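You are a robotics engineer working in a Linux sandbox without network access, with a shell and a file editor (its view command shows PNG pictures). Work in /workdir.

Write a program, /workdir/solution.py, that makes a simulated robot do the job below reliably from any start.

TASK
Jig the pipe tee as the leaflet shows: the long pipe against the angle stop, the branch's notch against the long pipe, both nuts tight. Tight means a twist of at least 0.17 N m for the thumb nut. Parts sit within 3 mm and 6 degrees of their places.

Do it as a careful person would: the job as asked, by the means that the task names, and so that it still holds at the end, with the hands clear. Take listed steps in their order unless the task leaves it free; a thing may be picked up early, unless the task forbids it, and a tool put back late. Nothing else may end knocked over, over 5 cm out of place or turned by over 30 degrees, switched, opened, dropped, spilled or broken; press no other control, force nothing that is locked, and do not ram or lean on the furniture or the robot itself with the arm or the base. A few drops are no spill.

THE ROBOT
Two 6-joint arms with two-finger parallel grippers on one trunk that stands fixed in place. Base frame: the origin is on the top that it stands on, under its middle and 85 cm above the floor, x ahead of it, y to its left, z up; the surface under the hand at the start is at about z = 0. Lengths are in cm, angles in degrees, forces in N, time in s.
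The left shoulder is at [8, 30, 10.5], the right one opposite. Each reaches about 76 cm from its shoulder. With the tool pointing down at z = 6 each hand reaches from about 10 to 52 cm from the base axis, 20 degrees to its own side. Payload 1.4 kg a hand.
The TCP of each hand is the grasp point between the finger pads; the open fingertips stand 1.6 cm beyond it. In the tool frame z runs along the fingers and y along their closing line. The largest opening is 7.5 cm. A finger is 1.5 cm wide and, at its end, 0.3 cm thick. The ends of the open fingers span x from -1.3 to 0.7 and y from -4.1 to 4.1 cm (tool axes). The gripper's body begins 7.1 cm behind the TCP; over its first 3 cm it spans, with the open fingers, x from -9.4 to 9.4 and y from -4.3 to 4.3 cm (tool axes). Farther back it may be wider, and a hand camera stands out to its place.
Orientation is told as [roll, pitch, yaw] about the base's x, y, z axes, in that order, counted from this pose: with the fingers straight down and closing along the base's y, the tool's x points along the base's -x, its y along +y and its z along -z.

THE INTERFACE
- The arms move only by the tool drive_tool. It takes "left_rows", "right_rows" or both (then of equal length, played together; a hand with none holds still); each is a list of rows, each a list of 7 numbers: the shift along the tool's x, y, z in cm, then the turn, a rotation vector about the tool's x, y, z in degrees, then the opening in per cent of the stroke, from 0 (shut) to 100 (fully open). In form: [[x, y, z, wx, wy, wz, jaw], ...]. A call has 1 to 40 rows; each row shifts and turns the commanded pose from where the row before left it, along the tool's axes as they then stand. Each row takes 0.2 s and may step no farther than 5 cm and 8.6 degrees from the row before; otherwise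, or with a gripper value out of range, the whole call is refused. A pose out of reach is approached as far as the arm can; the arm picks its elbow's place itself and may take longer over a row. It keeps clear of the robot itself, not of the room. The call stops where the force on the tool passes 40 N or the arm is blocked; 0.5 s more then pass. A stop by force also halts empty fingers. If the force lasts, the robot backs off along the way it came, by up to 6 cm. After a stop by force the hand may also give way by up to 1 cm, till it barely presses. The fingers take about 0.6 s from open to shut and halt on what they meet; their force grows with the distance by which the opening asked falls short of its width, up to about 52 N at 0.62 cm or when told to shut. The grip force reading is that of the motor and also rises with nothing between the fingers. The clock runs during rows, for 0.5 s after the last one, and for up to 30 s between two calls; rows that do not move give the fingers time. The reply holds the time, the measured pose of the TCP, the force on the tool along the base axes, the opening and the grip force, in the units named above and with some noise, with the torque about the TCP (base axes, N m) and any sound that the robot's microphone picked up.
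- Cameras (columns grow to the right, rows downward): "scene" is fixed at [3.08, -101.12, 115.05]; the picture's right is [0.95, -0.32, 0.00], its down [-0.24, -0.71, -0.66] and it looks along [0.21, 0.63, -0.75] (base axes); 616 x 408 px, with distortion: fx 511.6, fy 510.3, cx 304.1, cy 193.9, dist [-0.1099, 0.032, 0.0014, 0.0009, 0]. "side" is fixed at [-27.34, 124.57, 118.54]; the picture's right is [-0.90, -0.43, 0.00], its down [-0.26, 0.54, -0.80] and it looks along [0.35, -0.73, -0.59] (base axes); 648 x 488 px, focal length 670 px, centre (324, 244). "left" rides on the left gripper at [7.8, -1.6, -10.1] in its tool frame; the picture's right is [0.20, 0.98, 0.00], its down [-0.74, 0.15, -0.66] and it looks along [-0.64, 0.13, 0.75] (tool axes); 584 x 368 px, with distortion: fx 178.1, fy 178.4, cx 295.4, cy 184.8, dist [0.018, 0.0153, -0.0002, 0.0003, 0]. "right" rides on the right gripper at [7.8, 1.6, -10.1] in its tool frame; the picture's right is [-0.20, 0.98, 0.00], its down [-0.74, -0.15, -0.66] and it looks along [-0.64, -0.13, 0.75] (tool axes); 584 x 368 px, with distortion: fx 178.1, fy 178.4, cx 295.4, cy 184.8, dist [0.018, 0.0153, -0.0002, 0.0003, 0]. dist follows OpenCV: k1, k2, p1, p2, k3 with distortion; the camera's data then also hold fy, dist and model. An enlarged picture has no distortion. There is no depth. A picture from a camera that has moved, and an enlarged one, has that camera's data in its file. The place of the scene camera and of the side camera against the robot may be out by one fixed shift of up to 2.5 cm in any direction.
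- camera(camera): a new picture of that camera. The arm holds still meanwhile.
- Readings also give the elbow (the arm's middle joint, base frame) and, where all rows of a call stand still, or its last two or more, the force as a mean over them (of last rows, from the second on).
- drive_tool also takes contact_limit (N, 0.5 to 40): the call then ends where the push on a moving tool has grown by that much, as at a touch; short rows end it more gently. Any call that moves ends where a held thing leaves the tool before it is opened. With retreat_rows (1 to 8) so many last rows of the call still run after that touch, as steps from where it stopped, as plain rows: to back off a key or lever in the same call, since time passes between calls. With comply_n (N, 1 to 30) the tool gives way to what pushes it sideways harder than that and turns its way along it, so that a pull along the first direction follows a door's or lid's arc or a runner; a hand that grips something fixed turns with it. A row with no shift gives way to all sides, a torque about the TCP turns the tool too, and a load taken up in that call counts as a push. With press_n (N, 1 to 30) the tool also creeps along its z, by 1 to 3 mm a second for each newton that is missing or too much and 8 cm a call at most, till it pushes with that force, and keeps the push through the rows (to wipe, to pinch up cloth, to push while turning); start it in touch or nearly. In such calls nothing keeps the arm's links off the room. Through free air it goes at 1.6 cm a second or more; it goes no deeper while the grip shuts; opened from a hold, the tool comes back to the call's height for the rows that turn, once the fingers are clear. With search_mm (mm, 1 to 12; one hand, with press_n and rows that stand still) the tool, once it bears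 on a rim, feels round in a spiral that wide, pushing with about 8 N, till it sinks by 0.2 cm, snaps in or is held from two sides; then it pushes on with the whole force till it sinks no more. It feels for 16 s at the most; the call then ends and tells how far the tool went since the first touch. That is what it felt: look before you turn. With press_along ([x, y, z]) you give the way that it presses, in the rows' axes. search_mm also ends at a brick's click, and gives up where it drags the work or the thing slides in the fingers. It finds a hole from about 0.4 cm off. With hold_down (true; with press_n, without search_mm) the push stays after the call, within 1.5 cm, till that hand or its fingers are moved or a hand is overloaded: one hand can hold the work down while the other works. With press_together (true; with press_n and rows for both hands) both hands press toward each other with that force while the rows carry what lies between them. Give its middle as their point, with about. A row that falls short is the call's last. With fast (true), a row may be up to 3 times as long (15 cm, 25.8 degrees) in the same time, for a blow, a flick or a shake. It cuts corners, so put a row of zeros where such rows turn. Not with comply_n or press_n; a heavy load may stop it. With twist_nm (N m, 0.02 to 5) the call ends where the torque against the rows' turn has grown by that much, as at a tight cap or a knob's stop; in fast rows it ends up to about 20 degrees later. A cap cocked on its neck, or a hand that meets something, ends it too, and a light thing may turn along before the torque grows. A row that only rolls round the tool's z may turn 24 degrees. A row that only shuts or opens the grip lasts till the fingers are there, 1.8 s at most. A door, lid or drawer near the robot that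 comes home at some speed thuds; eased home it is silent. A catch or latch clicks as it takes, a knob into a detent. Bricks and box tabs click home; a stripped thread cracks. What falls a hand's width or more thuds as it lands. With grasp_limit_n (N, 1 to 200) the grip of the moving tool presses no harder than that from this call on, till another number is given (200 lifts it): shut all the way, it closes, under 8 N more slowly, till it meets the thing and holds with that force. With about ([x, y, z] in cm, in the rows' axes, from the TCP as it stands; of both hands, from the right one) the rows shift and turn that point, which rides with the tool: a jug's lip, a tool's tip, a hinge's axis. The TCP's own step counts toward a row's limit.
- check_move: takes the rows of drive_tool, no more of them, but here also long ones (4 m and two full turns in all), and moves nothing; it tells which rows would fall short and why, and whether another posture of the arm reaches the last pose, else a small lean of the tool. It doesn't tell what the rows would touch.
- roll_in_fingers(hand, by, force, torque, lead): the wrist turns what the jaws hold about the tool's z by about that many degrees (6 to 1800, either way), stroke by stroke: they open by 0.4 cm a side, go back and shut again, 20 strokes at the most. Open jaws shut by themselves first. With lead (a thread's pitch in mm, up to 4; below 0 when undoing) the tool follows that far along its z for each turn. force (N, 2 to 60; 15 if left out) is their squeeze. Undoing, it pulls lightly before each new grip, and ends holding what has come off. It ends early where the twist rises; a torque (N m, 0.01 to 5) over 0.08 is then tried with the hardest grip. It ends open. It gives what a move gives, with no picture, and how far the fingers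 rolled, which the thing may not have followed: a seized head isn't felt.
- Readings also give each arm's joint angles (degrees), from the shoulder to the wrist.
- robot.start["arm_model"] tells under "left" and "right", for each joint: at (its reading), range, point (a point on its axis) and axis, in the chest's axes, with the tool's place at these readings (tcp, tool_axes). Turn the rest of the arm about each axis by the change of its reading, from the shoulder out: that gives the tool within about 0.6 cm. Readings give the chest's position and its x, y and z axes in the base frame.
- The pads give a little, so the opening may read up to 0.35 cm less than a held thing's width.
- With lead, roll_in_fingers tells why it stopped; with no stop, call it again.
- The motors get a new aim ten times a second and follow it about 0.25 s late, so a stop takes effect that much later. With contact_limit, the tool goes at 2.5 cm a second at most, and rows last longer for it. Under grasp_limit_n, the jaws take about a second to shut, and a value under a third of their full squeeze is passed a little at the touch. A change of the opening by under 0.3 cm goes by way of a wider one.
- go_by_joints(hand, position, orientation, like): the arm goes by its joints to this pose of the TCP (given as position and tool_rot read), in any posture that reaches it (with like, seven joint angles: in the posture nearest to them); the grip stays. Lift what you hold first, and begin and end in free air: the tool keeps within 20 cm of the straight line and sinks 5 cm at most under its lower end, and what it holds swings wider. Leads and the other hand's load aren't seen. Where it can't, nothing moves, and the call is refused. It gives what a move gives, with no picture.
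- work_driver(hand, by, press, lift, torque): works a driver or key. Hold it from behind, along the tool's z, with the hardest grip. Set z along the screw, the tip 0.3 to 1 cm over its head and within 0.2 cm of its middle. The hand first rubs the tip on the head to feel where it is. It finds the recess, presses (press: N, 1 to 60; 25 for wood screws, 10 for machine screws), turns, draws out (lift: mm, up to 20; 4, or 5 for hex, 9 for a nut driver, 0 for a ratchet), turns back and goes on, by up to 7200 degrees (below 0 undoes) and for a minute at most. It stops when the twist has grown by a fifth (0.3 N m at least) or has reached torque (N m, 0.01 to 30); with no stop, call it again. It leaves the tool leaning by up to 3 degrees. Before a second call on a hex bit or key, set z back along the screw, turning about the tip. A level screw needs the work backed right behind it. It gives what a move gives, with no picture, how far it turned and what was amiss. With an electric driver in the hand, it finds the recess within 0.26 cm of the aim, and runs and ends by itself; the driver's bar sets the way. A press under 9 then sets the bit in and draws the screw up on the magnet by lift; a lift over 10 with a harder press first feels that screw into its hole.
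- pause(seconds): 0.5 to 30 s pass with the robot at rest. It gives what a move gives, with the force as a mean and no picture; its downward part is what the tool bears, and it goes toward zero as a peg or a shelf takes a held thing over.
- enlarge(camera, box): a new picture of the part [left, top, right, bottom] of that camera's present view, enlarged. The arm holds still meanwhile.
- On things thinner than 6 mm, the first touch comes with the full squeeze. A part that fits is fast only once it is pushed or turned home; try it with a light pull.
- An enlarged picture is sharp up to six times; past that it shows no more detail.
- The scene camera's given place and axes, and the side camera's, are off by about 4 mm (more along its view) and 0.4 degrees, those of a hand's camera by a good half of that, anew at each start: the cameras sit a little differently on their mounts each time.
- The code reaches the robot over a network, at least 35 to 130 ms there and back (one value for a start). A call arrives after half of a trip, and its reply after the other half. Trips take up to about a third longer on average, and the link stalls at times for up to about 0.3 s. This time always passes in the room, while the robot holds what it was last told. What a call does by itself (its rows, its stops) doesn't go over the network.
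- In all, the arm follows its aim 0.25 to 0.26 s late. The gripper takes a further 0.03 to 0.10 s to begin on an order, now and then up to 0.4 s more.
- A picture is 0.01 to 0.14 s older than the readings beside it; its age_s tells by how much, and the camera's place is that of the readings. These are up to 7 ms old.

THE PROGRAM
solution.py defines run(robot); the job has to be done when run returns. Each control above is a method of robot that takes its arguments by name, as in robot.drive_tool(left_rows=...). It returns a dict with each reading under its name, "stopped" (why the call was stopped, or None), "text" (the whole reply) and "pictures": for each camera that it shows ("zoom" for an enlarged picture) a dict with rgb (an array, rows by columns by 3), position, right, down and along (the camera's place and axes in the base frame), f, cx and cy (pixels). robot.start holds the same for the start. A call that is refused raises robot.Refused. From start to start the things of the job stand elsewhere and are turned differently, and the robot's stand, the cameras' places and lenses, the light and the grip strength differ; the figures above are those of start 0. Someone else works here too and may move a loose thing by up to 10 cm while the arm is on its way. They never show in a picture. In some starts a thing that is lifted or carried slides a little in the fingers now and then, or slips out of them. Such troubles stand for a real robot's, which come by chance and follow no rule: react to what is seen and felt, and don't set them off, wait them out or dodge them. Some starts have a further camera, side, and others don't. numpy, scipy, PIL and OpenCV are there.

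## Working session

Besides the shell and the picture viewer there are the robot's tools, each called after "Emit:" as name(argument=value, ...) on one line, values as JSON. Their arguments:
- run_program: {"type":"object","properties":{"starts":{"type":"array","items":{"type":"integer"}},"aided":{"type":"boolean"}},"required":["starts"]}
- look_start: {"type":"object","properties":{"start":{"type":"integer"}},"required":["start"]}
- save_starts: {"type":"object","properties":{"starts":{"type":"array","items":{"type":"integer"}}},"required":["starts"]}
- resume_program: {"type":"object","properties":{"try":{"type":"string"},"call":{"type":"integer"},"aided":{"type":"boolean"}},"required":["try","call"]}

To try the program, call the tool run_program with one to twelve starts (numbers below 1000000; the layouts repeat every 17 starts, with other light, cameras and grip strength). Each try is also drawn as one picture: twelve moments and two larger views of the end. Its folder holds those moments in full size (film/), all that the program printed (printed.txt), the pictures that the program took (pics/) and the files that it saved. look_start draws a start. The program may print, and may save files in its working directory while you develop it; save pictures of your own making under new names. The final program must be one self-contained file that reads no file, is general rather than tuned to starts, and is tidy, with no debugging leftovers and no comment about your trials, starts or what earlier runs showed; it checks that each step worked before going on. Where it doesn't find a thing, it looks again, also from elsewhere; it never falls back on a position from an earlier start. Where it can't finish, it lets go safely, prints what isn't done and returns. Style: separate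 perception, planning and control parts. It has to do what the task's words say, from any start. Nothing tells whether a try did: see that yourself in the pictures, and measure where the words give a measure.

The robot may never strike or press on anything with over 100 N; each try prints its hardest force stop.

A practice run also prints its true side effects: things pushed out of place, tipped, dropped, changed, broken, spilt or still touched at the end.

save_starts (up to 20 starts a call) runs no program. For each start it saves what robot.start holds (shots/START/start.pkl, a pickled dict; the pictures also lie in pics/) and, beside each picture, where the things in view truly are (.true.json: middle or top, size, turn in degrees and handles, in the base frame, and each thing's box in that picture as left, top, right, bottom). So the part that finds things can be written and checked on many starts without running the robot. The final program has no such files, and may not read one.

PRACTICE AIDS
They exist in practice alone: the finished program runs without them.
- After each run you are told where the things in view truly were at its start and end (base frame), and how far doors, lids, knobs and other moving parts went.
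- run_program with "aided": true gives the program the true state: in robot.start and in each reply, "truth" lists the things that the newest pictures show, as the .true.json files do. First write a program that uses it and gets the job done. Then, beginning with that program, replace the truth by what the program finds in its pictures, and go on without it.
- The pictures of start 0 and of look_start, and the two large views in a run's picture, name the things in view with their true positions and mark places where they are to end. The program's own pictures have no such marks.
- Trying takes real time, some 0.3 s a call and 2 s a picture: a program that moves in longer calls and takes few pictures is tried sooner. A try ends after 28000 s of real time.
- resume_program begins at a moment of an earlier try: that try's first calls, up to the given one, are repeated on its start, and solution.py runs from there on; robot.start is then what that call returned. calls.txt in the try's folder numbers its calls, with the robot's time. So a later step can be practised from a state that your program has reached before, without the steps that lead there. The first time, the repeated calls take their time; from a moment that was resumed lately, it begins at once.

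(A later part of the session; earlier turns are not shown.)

```bash
cd /workdir && cat src/a_geometry.py src/b_shapes.py
```

```text
"""Jig a pipe tee on a fixture plate with two arms.

The parts of this file: geometry, models, perception, planning, control, and the job itself.
Lengths are in cm and angles in radians unless a name or comment says degrees. A pose is a 4 x 4 matrix.
The world frame is the base frame, shifted so that the fixture plate stands where it was first seen.
"""
import copy
import functools
import itertools

import cv2
import numpy as np
from scipy import ndimage
from scipy.spatial import ConvexHull
from scipy.spatial.transform import Rotation

HANDS = ("left", "right")
X, Y, Z = np.eye(3)
DEG = np.pi / 180
TOOL_DOWN = np.diag([-1.0, 1.0, -1.0])


class Trouble(Exception):
    """Something did not go as planned; the step is to be tried afresh."""


# ============================================================================
# Geometry
# ============================================================================

def norm(vectors):
    return np.linalg.norm(vectors, axis=-1)


def unit(vectors):
    return np.asarray(vectors, float) / np.maximum(norm(vectors), 1e-12)[..., None]


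def ramp(values, low, high):
    return np.clip((values - low) / (high - low), 0, 1)


def rot(vector):
    """Rotation matrix of a rotation vector."""
    return cv2.Rodrigues(np.asarray(vector, float).reshape(3))[0]


def rotations(axis, angles):
    """Rotation matrices about one axis for an array of angles."""
    k = np.cross(np.eye(3), axis)
    angles = np.asarray(angles, float)[..., None, None]
    return np.eye(3) + np.sin(angles) * k + (1 - np.cos(angles)) * (k @ k)


def frame(rotation=np.eye(3), position=np.zeros(3)):
    pose = np.zeros(np.broadcast_shapes(np.shape(rotation)[:-2], np.shape(position)[:-1]) + (4, 4))
    pose[..., :3, :3], pose[..., :3, 3], pose[..., 3, 3] = rotation, position, 1
    return pose


def shift(x=0.0, y=0.0, z=0.0):
    return frame(position=(x, y, z))


def spin(axis, degrees):
    return frame(rotations(axis, np.asarray(degrees) * DEG))


def inverse(pose):
    back = np.swapaxes(pose[..., :3, :3], -1, -2)
    return frame(back, -(back @ pose[..., :3, 3:])[..., 0])


def apply(pose, points):
    """Points (or one point) in the parent frame of a pose (or of each pose of an array)."""
    origin = pose[..., :3, 3] if np.ndim(points) == 1 else pose[..., None, :3, 3]
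    return np.asarray(points, float) @ np.swapaxes(pose[..., :3, :3], -1, -2) + origin


def moved(pose, offset):
    """The pose, shifted along the axes of its parent frame."""
    return frame(pose[..., :3, :3], pose[..., :3, 3] + offset)


def nudge(pose, twist):
    """The pose, shifted by twist[:3] and turned about its own origin by twist[3:] (parent axes)."""
    return frame(rot(twist[3:]) @ pose[:3, :3], pose[:3, 3] + twist[:3])


def swung(pose, centre, turn):
    """The pose, turned by a rotation matrix (or by each of an array) about a point."""
    return frame(turn, centre - turn @ centre) @ pose


def difference(goal, pose):
    """The twist that nudges pose onto goal."""
    turn = goal[..., :3, :3] @ np.swapaxes(pose[..., :3, :3], -1, -2)
    vector = Rotation.from_matrix(turn.reshape(-1, 3, 3)).as_rotvec().reshape(turn.shape[:-1])
    return np.concatenate([goal[..., :3, 3] - pose[..., :3, 3], vector], -1)


def gap(a, b):
    """Distance (cm) and angle (degrees) between two poses."""
    twist = difference(a, b)
    return norm(twist[..., :3]), norm(twist[..., 3:]) / DEG


def turn_between(a, b):
    """The smallest rotation that takes direction a to direction b."""
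    a, b = unit(a), unit(b)
    axis = np.cross(a, b)
    if norm(axis) < 1e-9:
        axis = np.cross(a, X if abs(a[0]) < 0.9 else Y)
    return rot(unit(axis) * np.arccos(np.clip(a @ b, -1, 1)))


def angle_about(axis, a, b):
    """The turn about axis that takes a towards b."""
    return np.arctan2(np.cross(a, b) @ axis, np.sum(a * b, -1) - (a @ axis) * (b @ axis))


def reading_pose(reply, hand):
    turn = Rotation.from_euler("xyz", reply[hand + "_tool_rot"], degrees=True).as_matrix()
    return frame(turn @ TOOL_DOWN, reply[hand + "_position"])


class Kinematics:
    """One arm: a yaw joint, three parallel pitch joints and a two-joint wrist."""

    def __init__(self, model, chest):
        used = [i for i, (low, high) in enumerate(model["range"]) if high > low]
        self.zero = np.radians(model["at"])[used]
        self.limits = np.radians(model["range"])[used]
        self.points = np.array(model["point"], float)[used] + chest
        self.axes = unit(np.array(model["axis"], float)[used])
        turn = Rotation.from_matrix(np.array(model["tool_axes"], float).T).as_matrix()
        self.tool = frame(turn, np.array(model["tcp"]) + chest)
        along = np.linalg.lstsq(np.c_[self.axes[4], -self.axes[5]], self.points[5] - self.points[4], rcond=None)[0]
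        self.wrist = self.points[4] + along[0] * self.axes[4]
        self.base = self.points[0] * [1, 1, 0]

    def links(self, joints):
        """The displacement of each link from the model's reference posture."""
        pose, out = np.eye(4), []
        for point, axis, angle in zip(self.points, self.axes, np.moveaxis(joints - self.zero, -1, 0)):
            pose = pose @ swung(np.eye(4), point, rotations(axis, angle))
            out.append(pose)
        return out

    def forward(self, joints):
        return self.links(joints)[-1] @ self.tool

    def margin(self, joints):
        """Degrees left to the nearest joint limit."""
        return np.minimum(joints - self.limits[:, 0], self.limits[:, 1] - joints).min(-1) / DEG

    def solve(self, poses):
        """Joint angles for poses, regardless of the joints' limits, and whether the arm is long enough."""
        p, a = self.points, self.axes
        move = poses @ inverse(self.tool)
        wrist = apply(move, self.wrist)
        yaw = angle_about(a[0], self.wrist - p[0], wrist - p[0])
        back = rotations(a[0], -yaw)
        wrist = np.einsum("...ij,...j->...i", back, wrist - p[0]) + p[0]
        turn = back @ move[..., :3, :3]
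        roll_axis = turn @ a[5]
        sine, cosine = a[1] @ np.cross(a[4], a[5]), a[1] @ a[5]
        side = np.sign(sine) * (np.arcsin(np.clip(roll_axis @ a[1], -1, 1)) - np.arctan2(cosine, abs(sine)))
        side_turn = rotations(a[4], side)
        pitch = angle_about(a[1], side_turn @ a[5], roll_axis)
        pitch_turn = rotations(a[1], pitch)
        rest = np.swapaxes(pitch_turn @ side_turn, -1, -2) @ turn
        roll = angle_about(a[5], a[4], rest @ a[4])
        reach = wrist - pitch_turn @ (self.wrist - p[3]) - p[1]
        upper, fore = p[2] - p[1], p[3] - p[2]
        bend_cosine = (norm(reach) ** 2 - upper @ upper - fore @ fore) / (2 * norm(upper) * norm(fore))
        bend = angle_about(a[1], upper, fore)
        elbow = np.sign(bend) * np.arccos(np.clip(bend_cosine, -1, 1)) - bend
        shoulder = angle_about(a[1], upper + rotations(a[1], elbow) @ fore, reach)
        change = np.stack([yaw, shoulder, elbow, pitch - shoulder - elbow, side, roll], -1)
        middle = self.limits.mean(1)
        return (self.zero + change - middle + np.pi) % (2 * np.pi) - np.pi + middle, np.abs(bend_cosine) < 0.95

    def torques(self, joints, load):
        """Roughly the torque (N m) that the arm's own weight and a load (kg) put on each joint."""
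        links, p = self.links(joints), self.points
        hand = links[5] @ self.tool
        masses = ((1, 1.2, apply(links[1], (p[1] + p[2]) / 2)), (2, 1.0, apply(links[2], (p[2] + p[3]) / 2)),
                  (3, 0.5, apply(links[3], self.wrist)), (5, 0.9, apply(hand, np.array([-3.5, 0, -9]))),
                  (5, load, hand[..., :3, 3]))
        out = []
        for i, link in enumerate(links):
            lever = sum(np.asarray(mass)[..., None] * (at - apply(link, p[i])) for k, mass, at in masses if k >= i)
            out.append(0.0981 * np.sum(np.cross(lever, -Z) * (link[..., :3, :3] @ self.axes[i]), -1))
        return np.stack(out, -1)


# ============================================================================
# Models of the parts and of the gripper
# ============================================================================

class Solid:
    """A convex body, kept as its corners and its face planes."""

    def __init__(self, corners, planes=None):
        self.corners = np.asarray(corners, float)
        if planes is None:
            planes = np.unique(ConvexHull(self.corners).equations.round(5), axis=0)
        self.planes = planes
        self.low, self.high = self.corners.min(0), self.corners.max(0)

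    def at(self, pose):
        normals = self.planes[:, :3] @ pose[:3, :3].T
        return Solid(apply(pose, self.corners), np.c_[normals, self.planes[:, 3] - normals @ pose[:3, 3]])

    def distance(self, points):
        """A lower bound on each point's distance; negative inside."""
        return (points @ self.planes[:, :3].T + self.planes[:, 3]).max(-1)

    def blocks(self, eye, points, margin=-0.03):
        """Whether the body, grown by margin, cuts the line from the eye to each point."""
        start = self.planes[:, :3] @ eye + self.planes[:, 3] - margin
        slope = (points - eye) @ self.planes[:, :3].T
        crossing = -start / np.where(np.abs(slope) < 1e-9, 1e-9, slope)
        enter = np.where(slope <= -1e-9, crossing, 0).max(1)
        leave = np.where(slope > -1e-9, crossing, 1).min(1)
        return np.maximum(enter, 0) < np.minimum(leave, 1)


def box(xs, ys, zs):
    return Solid(lattice(xs, ys, zs))


def ring(radius, z, x=0.0, y=0.0, count=20):
    angles = (np.arange(count) + 0.5) * 2 * np.pi / count
    return np.c_[x + radius * np.cos(angles), y + radius * np.sin(angles), np.full(count, float(z))]


def drum(radius, z0, z1, x=0.0, y=0.0):
    return Solid(np.r_[ring(radius, z0, x, y), ring(radius, z1, x, y)])


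def lattice(xs, ys, zs):
    return np.array(list(itertools.product(xs, ys, zs)), float)


class Shape:
    """What a thing looks like: convex solids, sharp edges, and round rods whose outline depends on the view."""

    def __init__(self, spacing=0.2):
        self.spacing = spacing
        self.chamfer = 0.0
        self.solids, self.painted, self.rods = [], [], []
        self.points, self.tangents, self.outward = np.zeros((3, 0, 3))

    def add_solid(self, solid, painted=True):
        self.solids.append(solid)
        if painted:
            self.painted.append(solid)

    def add_samples(self, points, tangents, outward=0.0):
        self.points = np.r_[self.points, points]
        self.tangents = np.r_[self.tangents, unit(np.broadcast_to(tangents, points.shape))]
        self.outward = np.r_[self.outward, np.broadcast_to(outward, points.shape)]

    def add_edge(self, a, b, outward=0.0, spacing=None):
        a, b = np.array(a, float), np.array(b, float)
        count = max(1, round(norm(b - a) / (spacing or self.spacing)))
        self.add_samples(a + np.outer((np.arange(count) + 0.5) / count, b - a), b - a, outward)

    def add_circle(self, radius, z, x=0.0, y=0.0, dark_inside=False):
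        points = ring(radius, z, x, y, max(16, round(2 * np.pi * radius / self.spacing)))
        radial = unit(points - [x, y, z])
        self.add_samples(points, np.cross(Z, radial), -radial if dark_inside else 0.0)

    def add_prism(self, outline, pieces, half, axis):
        """An outline of (u, z) corners, drawn out to both sides along axis; pieces lists its convex parts."""
        across = Y if axis[0] else X
        corners = np.array([u * across + z * Z for u, z in outline])
        for a, b in zip(corners, np.roll(corners, -1, 0)):
            self.add_edge(a - half * axis, a + half * axis)
            for side in (-half, half):
                self.add_edge(a + side * axis, b + side * axis)
        for piece in pieces:
            ends = np.array([u * across + z * Z for u, z in piece])
            self.add_solid(Solid(np.r_[ends - half * axis, ends + half * axis]))

    def add_rod(self, radius, z0, z1, x=0.0, y=0.0, painted=True):
        self.add_solid(drum(radius, z0, z1, x, y), painted)
        self.rods.append((np.array([x, y, z0]), np.array([x, y, z1]), radius))

    def corners(self):
        return np.concatenate([solid.corners for solid in self.solids])

    def skin(self):
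        """Points on the surface, for keeping the thing clear of others."""
        rings = [ring(radius, z, *a[:2], count=10) for a, b, radius in self.rods for z in np.arange(a[2], b[2], 0.7)]
        return np.concatenate([self.corners, self.points[::3], *rings])

    def core(self):
        """Points inside the painted solids."""
        points = np.random.default_rng(0).uniform(self.corners.min(0), self.corners.max(0), (1500, 3))
        return points[np.min([solid.distance(points) for solid in self.painted], 0) < -0.1][:150]

    def samples(self, eye):
        """Edge points, tangents and outward directions, with the rods' outlines as seen from the eye."""
        points, tangents = [self.points], [self.tangents]
        if self.chamfer:
            # Seen from low down, the near rim of a chamfered hole hides the chamfer's lower edge.
            sight = eye - self.points
            hidden = (self.points[:, 2] < 0) & (-np.sum(sight * self.outward, 1) > sight[:, 2])
            points = [self.points + hidden[:, None] * self.chamfer * (Z - self.outward)]
        for a, b, radius in self.rods:
            axis = unit(b - a)
            toward = (eye - a) - ((eye - a) @ axis) * axis
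            ratio = radius / max(norm(toward), 1e-6)
            count = max(1, round(norm(b - a) / self.spacing))
            line = a + np.outer((np.arange(count) + 0.5) / count, b - a)
            for side in (-1, 1) if ratio < 1 else ():
                offset = ratio * unit(toward) + side * np.sqrt(1 - ratio ** 2) * np.cross(axis, unit(toward))
                points.append(line + radius * offset)
                tangents.append(np.tile(axis, (count, 1)))
        points = np.concatenate(points)
        outward = np.zeros_like(points)
        outward[:len(self.outward)] = self.outward
        return points, np.concatenate(tangents), outward
```

```bash
cd /workdir && cat src/c_parts.py src/d_vision.py
```

```text
PITCH = 5.0           # of the plate's holes
PLATE_HEIGHT = 3.0    # of its top above the table
STUD_HEIGHT = 7.5     # above the plate
STUDS = ((2.5, -7.5), (7.5, -7.5))
HOLES = [at for at in itertools.product(PITCH * (np.arange(4) - 1.5), PITCH * (np.arange(6) - 2.5)) if at not in STUDS]
PEG_LENGTH = 1.2
PIPE_RADIUS = 1.685
PIPE_HEIGHT = 1.2 + PIPE_RADIUS * np.sqrt(2)  # of a pipe's axis above the foot of its vee block
LONG_LENGTH, BRANCH_LENGTH = 24.5, 11.8
TONGUE_GAP = 0.7      # from the tips of the branch's notch to the axis of the pipe that it fits
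CLAMP_HEIGHT = PIPE_HEIGHT + PIPE_RADIUS + 1.05  # of the clamp's top above the plate


def plate_shape():
    """The fixture plate, from the middle of its top; the studs stand towards +x and -y."""
    shape = Shape(0.3)
    shape.chamfer = 0.08
    for x, y in HOLES:
        shape.add_circle(0.81, -shape.chamfer, x, y, dark_inside=True)
    for side in (-1, 1):
        shape.add_edge([side * 10, -15, 0], [side * 10, 15, 0], side * X, 0.5)
        shape.add_edge([-10, side * 15, 0], [10, side * 15, 0], side * Y, 0.5)
    for x, y in STUDS:
        shape.add_solid(drum(0.45, 0, STUD_HEIGHT, x, y), painted=False)
    return shape


def board_shape():
    """A wooden board, from the middle of its top."""
    shape = Shape(0.6)
    outline = [(-10, 0), (10, 0), (10, -1.5), (-10, -1.5)]
    shape.add_prism(outline, [outline], 13, Y)
    top = shape.points[:, 2] > -0.01
    shape.points, shape.tangents, shape.outward = shape.points[top], shape.tangents[top], shape.outward[top]
    return shape


def vee_shape():
    """A vee block, from the middle of its underside, long along x."""
    shape = Shape()
    shape.add_prism([(-3.7, 0), (3.7, 0), (3.7, 3), (1.8, 3), (0, 1.2), (-1.8, 3), (-3.7, 3)],
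                    [[(0, 0), (side * 3.7, 0), (side * 3.7, 3), (side * 1.8, 3), (0, 1.2)] for side in (-1, 1)], 1.4, Y)
    for x in (-2.5, 2.5):
        shape.add_solid(drum(0.78, -PEG_LENGTH, 0, x), painted=False)
    return shape


def stop_shape():
    """The angle stop, from the underside between its holes, long along x, its wall towards -y."""
    shape = Shape()
    shape.add_prism([(1.7, 0), (1.7, 1.2), (-1.7, 1.2), (-1.7, 4.6), (-2.5, 4.6), (-2.5, 0)],
                    [[(1.7, 0), (1.7, 1.2), (-2.5, 1.2), (-2.5, 0)], [(-1.7, 0), (-1.7, 4.6), (-2.5, 4.6), (-2.5, 0)]],
                    3.7, X)
    for x in (-2.5, 2.5):
        shape.add_circle(0.83, 1.2, x)
    return shape


def pin_shape():
    """A locking pin, from its tip."""
    shape = Shape(0.12)
    shape.add_rod(0.93, 2.7, 5.58)
    shape.add_circle(0.87, 5.6)
    shape.add_circle(0.93, 2.7)
    shape.add_rod(1.1, 2.4, 2.7, painted=False)
    shape.add_circle(1.1, 2.7)
    shape.add_rod(0.78, 0.0, 2.4, painted=False)
    return shape


def nut_shape():
    """A thumb nut, from the underside of its collar."""
    shape = Shape(0.12)
    shape.add_rod(1.23, 0.5, 1.58)
    shape.add_rod(0.75, 0.0, 0.5)
    for radius, z in ((1.19, 1.6), (0.46, 1.6), (1.23, 0.5), (0.46, 0.0)):
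        shape.add_circle(radius, z)
    return shape


def clamp_shape():
    """The bridge clamp, from the middle of its top, long along x, with two teeth below."""
    shape = Shape()
    bar = [(-3.7, 0), (3.7, 0), (3.7, -1), (-3.7, -1)]
    shape.add_prism(bar, [bar], 1.1, Y)
    for side in (-1, 1):
        tooth = [(side * 0.73, -1), (side * 1.92, -2.12), (side * 1.97, -1)]
        shape.add_prism(tooth, [tooth], 1.1, Y)
        shape.add_circle(0.47, 0, side * 2.5)
    return shape


def pipe_shape(length, notched):
    """A pipe, from its middle, along z. A notch is at +z, with its two tongues towards +x and -x."""
    shape = Shape(0.3)
    end = length / 2
    shape.add_rod(PIPE_RADIUS, -end, end - notched * (PIPE_RADIUS - TONGUE_GAP))
    shape.add_circle(PIPE_RADIUS, -end)
    if notched:
        rim = ring(PIPE_RADIUS, end, count=48)
        rim[:, 2] -= np.maximum(np.abs(rim[:, 1]) - TONGUE_GAP, 0)
        shape.add_samples(rim, np.roll(rim, -1, 0) - np.roll(rim, 1, 0))
        shape.add_solid(Solid(np.r_[rim[::2], ring(PIPE_RADIUS, end - PIPE_RADIUS, count=24)]))
    else:
        shape.add_circle(PIPE_RADIUS, end)
    return shape


class Gripper:
    """The hand in the tool's frame: solids that hide things, and points that have to stay clear of things."""

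    END = 1.6
    STROKE = 7.5
    # Cuts through a finger: z, x from, x to, thickness.
    CUTS = np.array([(END, -0.5, 0.5, 0.3), (-0.6, -2.0, 0.75, 0.65), (-4.2, -5.2, 1.3, 2.3), (-6.0, -9.4, 1.5, 2.7)])
    BODY = (box((-9.4, 2.0), (-4.4, 4.4), (-8.5, -6.0)), drum(3.3, -24.0, -8.5, -4.4))

    def __init__(self):
        rows = []  # x, y, z, the finger's side, and the clearance that the point needs
        for z in (1.6, 1.2, 0.7, 0.1, -0.6, -1.3, -2.0, -2.8, -3.6, -4.4, -5.2, -6.0):
            x0, x1, thickness = (np.interp(-z, -self.CUTS[:, 0], self.CUTS[:, i]) for i in (1, 2, 3))
            for x in np.linspace(x0, x1, int(np.clip((x1 - x0) / 0.6, 2, 7)) + 1):
                for y, side in itertools.product((0, thickness) if x in (x0, x1) else (thickness,), (-1, 1)):
                    rows.append((x, side * y, z, side, 0.4 * ramp(-z, 2.0, 6.0)))
        palm = lattice(np.linspace(-9.4, 2, 8), np.linspace(-4.4, 4.4, 7), [-6.8])
        camera = lattice((6.0, 7.7, 9.4), (-3, -1, 1, 3), (-8.7, -11.7))
        wrist = np.concatenate([ring(4.0, z, -4.4, count=8) for z in (-10, -14, -19, -24)])
        rows += [(*point, 0, 1.0) for point in np.r_[palm, camera, wrist]]
        self.shut, self.sides, self.allowance = (np.array(rows)[:, columns] for columns in (slice(3), 3, 4))

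    def points(self, opening):
        return self.shut + np.multiply.outer(np.multiply.outer(opening, self.sides / 2), Y)

    def solids(self, opening):
        solids = list(self.BODY)
        for side in (-1, 1):
            cuts = [lattice((x0, x1), side * (opening / 2 + np.array([0, thickness])), [z])
                    for z, x0, x1, thickness in self.CUTS]
            solids += [Solid(np.r_[a, b]) for a, b in zip(cuts, cuts[1:])]
        return solids


GRIPPER = Gripper()
PLATE, BOARD = plate_shape(), board_shape()


class Kind:
    """A type of part: how it looks, which turns leave it the same, how it can rest and how it can be held.

    A grip is (point between the pads, closing line, width, how far the fingertips reach past the point, cost).
    """

    def __init__(self, name, shape, colour, mass, symmetries, ups, grips):
        self.name, self.shape, self.colour, self.mass = name, shape, colour, mass
        self.symmetries, self.grips = np.array(symmetries), grips
        self.middle = (shape.corners.min(0) + shape.corners.max(0)) / 2
        self.rests = [frame(turn_between(up, Z), -(shape.corners @ unit(up)).min() * Z) for up in ups]

    def __repr__(self):
        return self.name

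    def grasps(self):
        """Tool poses in the part's frame, each with its width and its cost."""
        found = []
        for (point, closing, width, depth, cost), side in itertools.product(self.grips, (-1, 1)):
            first = unit(np.cross(closing, Y if abs(closing[1]) < 1e-3 else X if abs(closing[2]) > 0.5 else Z))
            for along in rotations(closing, np.arange(0, 360, 7.5) * DEG) @ first:
                axes = np.c_[np.cross(side * closing, along), side * closing, along]
                tool = frame(axes, point + (depth - Gripper.END) * along)
                points = apply(tool, GRIPPER.points(width + 0.1))
                room = np.min([solid.distance(points) for solid in self.shape.solids], 0)
                if np.all(room > np.where(GRIPPER.sides, 0.0, 0.7)):
                    found.append((tool, width, cost))
        return tuple(np.array(column) for column in zip(*found))

    def nearest(self, pose, other):
        """Of the poses that look the same as pose, the one nearest to the other."""
        twins = pose @ self.symmetries
        return twins[np.argmin(gap(twins, other)[1])]


HALF_TURNS, ALL_TURNS = spin(Z, [0, 180]), spin(Z, np.arange(0, 360, 15))
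STOP = Kind("angle stop", stop_shape(), "orange", 0.15, [np.eye(4)], [Z, Y, X, -X, (0, -0.68, -0.73)],
            [((x, -2.1, 3.2), Y, 0.8, 0.9, 0.3 * abs(x)) for x in (-2.2, 0, 2.2)]
            + [((x, 0.6, 0.6), Z, 1.2, 0.7, 0.3 * abs(x)) for x in (-2.2, 0, 2.2)])
PIN = Kind("locking pin", pin_shape(), "red", 0.05, ALL_TURNS, [Z, X, -Z],
           [((0, 0, 4.3), Y, 1.86, 1.0, 0.0), ((0, 0, 4.4), Y, 1.86, 0.5, 0.6)])
VEE = Kind("vee block", vee_shape(), "blue", 0.18, HALF_TURNS, [Z, Y, X, -Z],
           [((0, 0, 0.9), Y, 2.8, 0.35, 0.0), ((2.6, 0, 1.7), Y, 2.8, 0.8, 0.3), ((2.8, 0, 2.3), Y, 2.8, 0.5, 1.0),
            ((2.5, 0, 0.9), Z, 4.2, 0.6, 0.0)])
LONG_PIPE = Kind("long pipe", pipe_shape(LONG_LENGTH, False), "steel", 0.5,
                 np.r_[ALL_TURNS, spin(X, 180) @ ALL_TURNS], [X],
                 [((0, 0, z), Y, 2 * PIPE_RADIUS, 0.8, 0.6 * z) for z in (0, 1.5)])
BRANCH = Kind("branch pipe", pipe_shape(BRANCH_LENGTH, True), "steel", 0.23, HALF_TURNS,
              [X, (1, 1, 0), Y, (-1, 1, 0), Z],
              [((0, 0, z), turn[:3, 1], 2 * PIPE_RADIUS, 0.8, 0.3 * abs(z + 0.3))
               for z in (-3.8, -0.3, 2.0) for turn in ALL_TURNS[:12]])
CLAMP = Kind("bridge clamp", clamp_shape(), "yellow", 0.06, HALF_TURNS, [Z, (0.42, 0, 0.91), -Z, Y, X],
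             [((0, 0, -0.5), Y, 2.2, 0.25, 0.5), ((1.5, 0, -0.6), Y, 2.2, 0.5, 0.0), ((1.6, 0, -0.5), Y, 2.2, 0.2, 1.0),
              ((0, 0, -0.5), Z, 1.0, 0.5, 0.0), ((3.0, 0, -0.5), Z, 1.0, 0.5, 0.5)])
NUT = Kind("thumb nut", nut_shape(), "brass", 0.04, ALL_TURNS, [Z, -Z, X], [((0, 0, 1.05), Y, 2.42, 0.55, 0.0)])
KINDS = (STOP, PIN, VEE, LONG_PIPE, BRANCH, CLAMP, NUT)


class Step:
    """One line of the leaflet: a kind of part, its seat in the plate's frame, the height above the seat at which it
    meets its holes or guides, and the way (if any) that it is then slid against its neighbour."""

    def __init__(self, name, kind, seat, entry, slide=np.zeros(3)):
        self.name, self.kind, self.seat, self.entry, self.slide = name, kind, seat, entry, slide


STEPS = (
    Step("the angle stop", STOP, shift(5, 12.5), 0.0),
    Step("the first locking pin", PIN, shift(7.5, 12.5, -1.2), 2.4),
    Step("the second locking pin", PIN, shift(2.5, 12.5, -1.2), 2.4),
    Step("the vee block at the stop", VEE, shift(5, 7.5), PEG_LENGTH),
    Step("the vee block behind the studs", VEE, shift(5, -12.5), PEG_LENGTH),
    Step("the branch's vee block", VEE, shift(-2.5, 0) @ spin(Z, 90), PEG_LENGTH),
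    Step("the long pipe", LONG_PIPE, shift(5, 10 - LONG_LENGTH / 2, PIPE_HEIGHT) @ spin(X, -90), 5.2, 0.7 * Y),
    Step("the branch", BRANCH, shift(5 - TONGUE_GAP - BRANCH_LENGTH / 2, 0, PIPE_HEIGHT) @ spin(Y, 90), 0.5, 1.3 * X),
    Step("the bridge clamp", CLAMP, shift(5, -7.5, CLAMP_HEIGHT), STUD_HEIGHT + 2.12 - CLAMP_HEIGHT),
    *(Step(f"the {name} thumb nut", NUT, shift(*stud, CLAMP_HEIGHT), STUD_HEIGHT - CLAMP_HEIGHT)
      for name, stud in zip(("first", "second"), STUDS)),
)


class Part:
    def __init__(self, kind, pose):
        self.kind, self.pose = kind, pose
        self.step = None  # the step that it has been seated for

    @property
    def middle(self):
        return apply(self.pose, self.kind.middle)

    def solids(self):
        return [solid.at(self.pose) for solid in self.kind.shape.solids]


class Scene:
    """What is known to stand on the table."""

    def __init__(self, plate):
        self.plate = plate
        self.boards, self.parts = [], []

    def slabs(self):
        """The plate and the boards as solids."""
        return ([box((-10, 10), (-15, 15), (-PLATE_HEIGHT, 0)).at(self.plate)]
                + [box((-10, 10), (-13, 13), (-board[2, 3], 0)).at(board) for board in self.boards])

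    def uprights(self, without=None):
        """The studs and the parts as solids."""
        return ([stud.at(self.plate) for stud in PLATE.solids]
                + [solid for part in self.parts if part is not without for solid in part.solids()])

    def levels(self, point, reach):
        """The heights of the surfaces within reach of a point."""
        away = [(slab.distance(np.r_[point[:2], slab.high[2] - reach]), slab.high[2]) for slab in self.slabs()]
        table = [] if any(distance < -0.99 * reach for distance, _ in away) else [0.0]
        return table + [top for distance, top in away if distance < reach]


# ============================================================================
# Perception
# ============================================================================

COLOURS = {  # hue (degrees) and its tolerance, least saturation, least brightness
    "blue": (216, 24, 0.42, 0.10),
    "orange": (18, 12, 0.58, 0.16),
    "red": (358, 14, 0.48, 0.16),
    "yellow": (52, 15, 0.52, 0.22),
    "brass": (42, 16, 0.50, 0.10),
    "wood": (35, 18, 0.20, 0.20),
}


def colour_map(rgb, name):
    """How much each pixel looks like the named colour, from 0 to 1; for "bright", the brightness's logarithm."""
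    hue, saturation, value = cv2.split(cv2.cvtColor(rgb, cv2.COLOR_RGB2HSV))
    if name == "bright":
        return np.log(value + 0.06)
    if name == "steel":
        return (1 - colour_map(rgb, "wood")) * ramp(value, 0.08, 0.2)
    middle, tolerance, least_saturation, least_value = COLOURS[name]
    off = np.abs((hue - middle + 180) % 360 - 180)
    share = (ramp(off, tolerance + 3, tolerance - 3) * ramp(value, least_value * 0.6, least_value * 1.4)
             * ramp(saturation, least_saturation - 0.08, least_saturation + 0.08))
    if name == "yellow":  # overexposed, yellow paint turns pale and greenish, and at last white
        pale = ramp(hue, 48, 54) * ramp(hue, 85, 75) * ramp(saturation, 0.02, 0.10)
        share = np.maximum(share, ramp(value, 0.88, 0.96) * np.maximum(pale, 0.45 * ramp(saturation, 0.08, 0.03)))
    return share.astype(np.float32)


def told_pose(picture):
    axes = np.c_[picture["right"], picture["down"], picture["along"]]
    return frame(Rotation.from_matrix(axes).as_matrix(), picture["position"])


def camera_matrix(picture):
    return np.array([[picture["f"], 0, picture["cx"] - 0.5],
                     [0, picture.get("fy", picture["f"]), picture["cy"] - 0.5], [0, 0, 1]])


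class View:
    """A picture without distortion, with its camera's pose and the solids that ride along with the camera."""

    def __init__(self, picture, pose=None, riders=()):
        matrix = camera_matrix(picture)
        self.focal, self.centre = np.diag(matrix)[:2], matrix[:2, 2]
        self.pose = told_pose(picture) if pose is None else pose
        self.riders = [solid.at(inverse(self.pose)) for solid in riders]
        rgb = np.ascontiguousarray(picture["rgb"], np.uint8)
        self.size = np.array(rgb.shape[1::-1])
        self.valid = np.pad(np.ones(self.size[::-1] - 6, np.float32), 3)
        if np.any(picture.get("dist", 0)):
            maps = cv2.initUndistortRectifyMap(matrix, np.array(picture["dist"], float), None, matrix,
                                               rgb.shape[1::-1], cv2.CV_32FC1)
            rgb = cv2.remap(rgb, *maps, cv2.INTER_CUBIC, borderMode=cv2.BORDER_REPLICATE)
            self.valid *= cv2.remap(self.valid, *maps, cv2.INTER_NEAREST)
        self.rgb = cv2.GaussianBlur(rgb.astype(np.float32) / 255, (0, 0), 0.7)
        self.maps = {}

    @property
    def eye(self):
        return self.pose[:3, 3]

    def placed(self, pose):
        """The same picture, taken to be from another pose."""
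        other = copy.copy(self)
        other.pose = pose
        return other

    def project(self, points):
        local = apply(inverse(self.pose), points)
        depth = local[..., 2]
        return local[..., :2] / np.maximum(depth, 0.05)[..., None] * self.focal + self.centre, depth

    def local_rays(self, pixels):
        flat = (np.asarray(pixels, float) - self.centre) / self.focal
        return np.concatenate([flat, np.ones_like(flat[..., :1])], -1)

    def on_level(self, pixels, z):
        rays = self.local_rays(pixels) @ self.pose[:3, :3].T
        return self.eye + rays * ((z - self.eye[2]) / np.minimum(rays[..., 2:], -1e-3))

    @staticmethod
    def read(image, pixels):
        flat = np.clip(pixels, -1, 5000).astype(np.float32).reshape(-1, pixels.shape[-2], 2)
        values = cv2.remap(image, flat[..., 0], flat[..., 1], cv2.INTER_LINEAR, borderMode=cv2.BORDER_REPLICATE)
        return values.reshape(pixels.shape[:-1] + image.shape[2:])

    def in_sight(self, points, hiders=()):
        pixels, depth = self.project(points)
        seen = (depth > 2) & (self.read(self.valid, pixels) > 0.99)
        local = apply(inverse(self.pose), points)
        for solids, eye, ends in ((self.riders, np.zeros(3), local), (hiders, self.eye, points)):
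            for solid in solids:
                seen[seen] = ~solid.blocks(eye, ends[seen], 0.08)
        return seen

    def colour(self, name):
        if name not in self.maps:
            self.maps[name] = colour_map(self.rgb, name)
        return self.maps[name]

    def free(self):
        """Where the picture shows the room rather than the hand."""
        if "free" not in self.maps:
            small = self.size // 4
            pixels = (lattice(range(small[0]), range(small[1]), [0])[:, :2] + 0.5) * self.size / small - 0.5
            ends, hidden = 40 * self.local_rays(pixels), np.zeros(len(pixels), bool)
            for solid in self.riders:
                hidden |= solid.blocks(np.zeros(3), ends, 0.2)
            shown = (~hidden).reshape(small).T.astype(np.float32)
            self.maps["free"] = self.valid * (cv2.resize(shown, self.rgb.shape[1::-1]) > 0.9)
        return self.maps["free"]

    def sample(self, colour, points):
        """The colour's map at an array of world points, and whether the picture shows each."""
        pixels, depth = self.project(points)
        return self.read(self.colour(colour), pixels), self.read(self.free(), pixels) * (depth > 2)


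class Fit:
    """The outcome of an edge fit: the pose, its information matrix, the share of the edges in sight that were found,
    and the number of edge points in sight."""

    def __init__(self, pose, information=np.zeros((6, 6)), support=0.0, count=0):
        self.pose, self.information, self.support, self.count = pose, information, support, count


def edge_evidence(view, shape, pose, colour, reach, pivot, hiders):
    """For each visible edge point: how a twist about the pivot moves it across the edge (pixels),
    where there are edges in the picture within reach (cm), and how likely each is."""
    eye = apply(inverse(pose), view.eye)
    points, tangents, outward = shape.samples(eye)
    keep = view.in_sight(apply(pose, points), hiders)
    for solid in shape.solids:
        keep[keep] = ~solid.blocks(eye, points[keep])
    keep &= norm(np.cross(tangents, unit(points - eye))) > 0.15
    points, tangents, outward = points[keep], tangents[keep], outward[keep]
    if len(points) < 4:
        return None
    across = unit(np.cross(tangents, points - eye))
    outside = np.sign(np.sum(outward * across, 1))
    if shape.painted:
        covered = [np.any([solid.blocks(eye, eye + 3 * (points + side * 0.09 * across - eye), 0.0)
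                           for solid in shape.painted], 0) for side in (-1, 1)]
        outside = covered[0].astype(float) - covered[1]

    world = apply(pose, points)
    pixels, depth = view.project(world)
    along = unit(view.project(apply(pose, points + 0.01 * tangents))[0] - pixels)
    normal = np.c_[-along[:, 1], along[:, 0]]
    normal *= np.sign(np.sum((view.project(apply(pose, points + 0.01 * across))[0] - pixels) * normal, 1))[:, None]
    scale = view.focal[0] / depth
    pull = np.c_[normal * view.focal, -np.sum(normal * (pixels - view.centre), 1)] / depth[:, None]
    pull = pull @ view.pose[:3, :3].T
    jacobian = np.c_[pull, np.cross(world - pivot, pull)]

    half = int(np.clip(np.ceil(reach * np.percentile(scale, 80)), 3, 45)) + 2
    steps = np.arange(-half, half + 1)
    spread = np.clip(0.05 * scale, 0.7, 2.0)[:, None] * along
    lines = pixels[:, None] + steps[:, None] * normal[:, None]
    lines = np.stack([lines - spread[:, None], lines, lines + spread[:, None]])
    profile = view.read(view.rgb, lines).mean(0)
    change = np.gradient(profile, axis=1)
    slope = norm(change)
    if colour == "bright":
        slope *= change.sum(2) * outside[:, None] <= 0
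    contrast = slope / (norm(profile) * 0.025 + 0.012)
    likely = contrast ** 2 / (contrast ** 2 + 1.5)
    tint = np.pad(view.read(view.colour(colour), lines).mean(0), ((0, 0), (2, 2)), "edge")
    drop = (tint[:, :-4] - tint[:, 4:]) * outside[:, None]
    likely *= np.where(outside[:, None] != 0, 0.12 + 0.88 * ramp(drop, 0.0, 0.5), 0.6)
    before, here, after = slope[:, :-2], slope[:, 1:-1], slope[:, 2:]
    peak = (here > before) & (here >= after) & np.all((lines[1] > 0) & (lines[1] < view.size - 1), -1)[:, 1:-1]
    offsets = steps[1:-1] + 0.5 * (before - after) / np.minimum(before - 2 * here + after, -1e-9) * peak
    likely = likely[:, 1:-1] * peak * (np.abs(steps[1:-1]) <= np.maximum(reach * scale, 3)[:, None] + 1)
    best = np.argsort(-likely, 1)[:, :5]
    expected = np.where(outside != 0, 1.0, 0.6)
    return jacobian, np.take_along_axis(offsets, best, 1), np.take_along_axis(likely, best, 1), scale, expected


def prior_information(sigmas, axes=np.eye(4)):
    """Information matrix of a twist, from standard deviations in cm and degrees along a pose's axes."""
    axes = np.kron(np.eye(2), axes[:3, :3])
    return axes @ np.diag((np.array(sigmas, float) * [1, 1, 1, DEG, DEG, DEG]) ** -2.0) @ axes.T


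def fit_shape(views, shape, pose, colour, prior, reaches=(0.8, 0.3, 0.12), pivot=None, hiders=(), mean=None):
    """Fit a shape's pose to the edges in the views. The prior holds for a twist about the pivot from the mean pose."""
    mean = pose if mean is None else mean
    to_pivot = inverse(mean) @ frame(position=mean[:3, 3] if pivot is None else pivot)
    result = Fit(pose)
    for reach in reaches:
        handle = pose @ to_pivot
        found = [edge_evidence(view, shape, pose, colour, reach, handle[:3, 3], hiders) for view in views]
        found = [item for item in found if item]
        if not found:
            return Fit(pose)
        jacobian, offsets, likely, scale, expected = (np.concatenate(column) for column in zip(*found))
        strayed = difference(handle, mean @ to_pivot)
        noise = np.hypot(0.6, 0.02 * scale)
        twist = np.zeros(6)
        for width in np.geomspace(reach * 0.6, reach * 0.2, 8):
            sigma = np.maximum(width * scale, noise * 1.2)
            miss = offsets - (jacobian @ twist)[:, None]
            share = likely * np.exp(-0.5 * (miss / sigma[:, None]) ** 2)
            share /= share.sum(1, keepdims=True) + 0.15
            weight = share.sum(1) / np.maximum(sigma * 0.6, noise) ** 2 / 4
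            aim = np.sum(share * offsets, 1) / np.maximum(share.sum(1), 1e-9)
            information = jacobian.T @ (jacobian * weight[:, None])
            twist = np.linalg.solve(information + prior, jacobian.T @ (weight * aim) - prior @ strayed)
        pose = nudge(handle, twist) @ inverse(to_pivot)
        miss = (offsets - (jacobian @ twist)[:, None]) / (noise * 1.6)[:, None]
        support = np.max(likely * np.exp(-0.5 * miss ** 2), 1).sum() / expected.sum()
        result = Fit(pose, information, support, len(scale))
    return result
```

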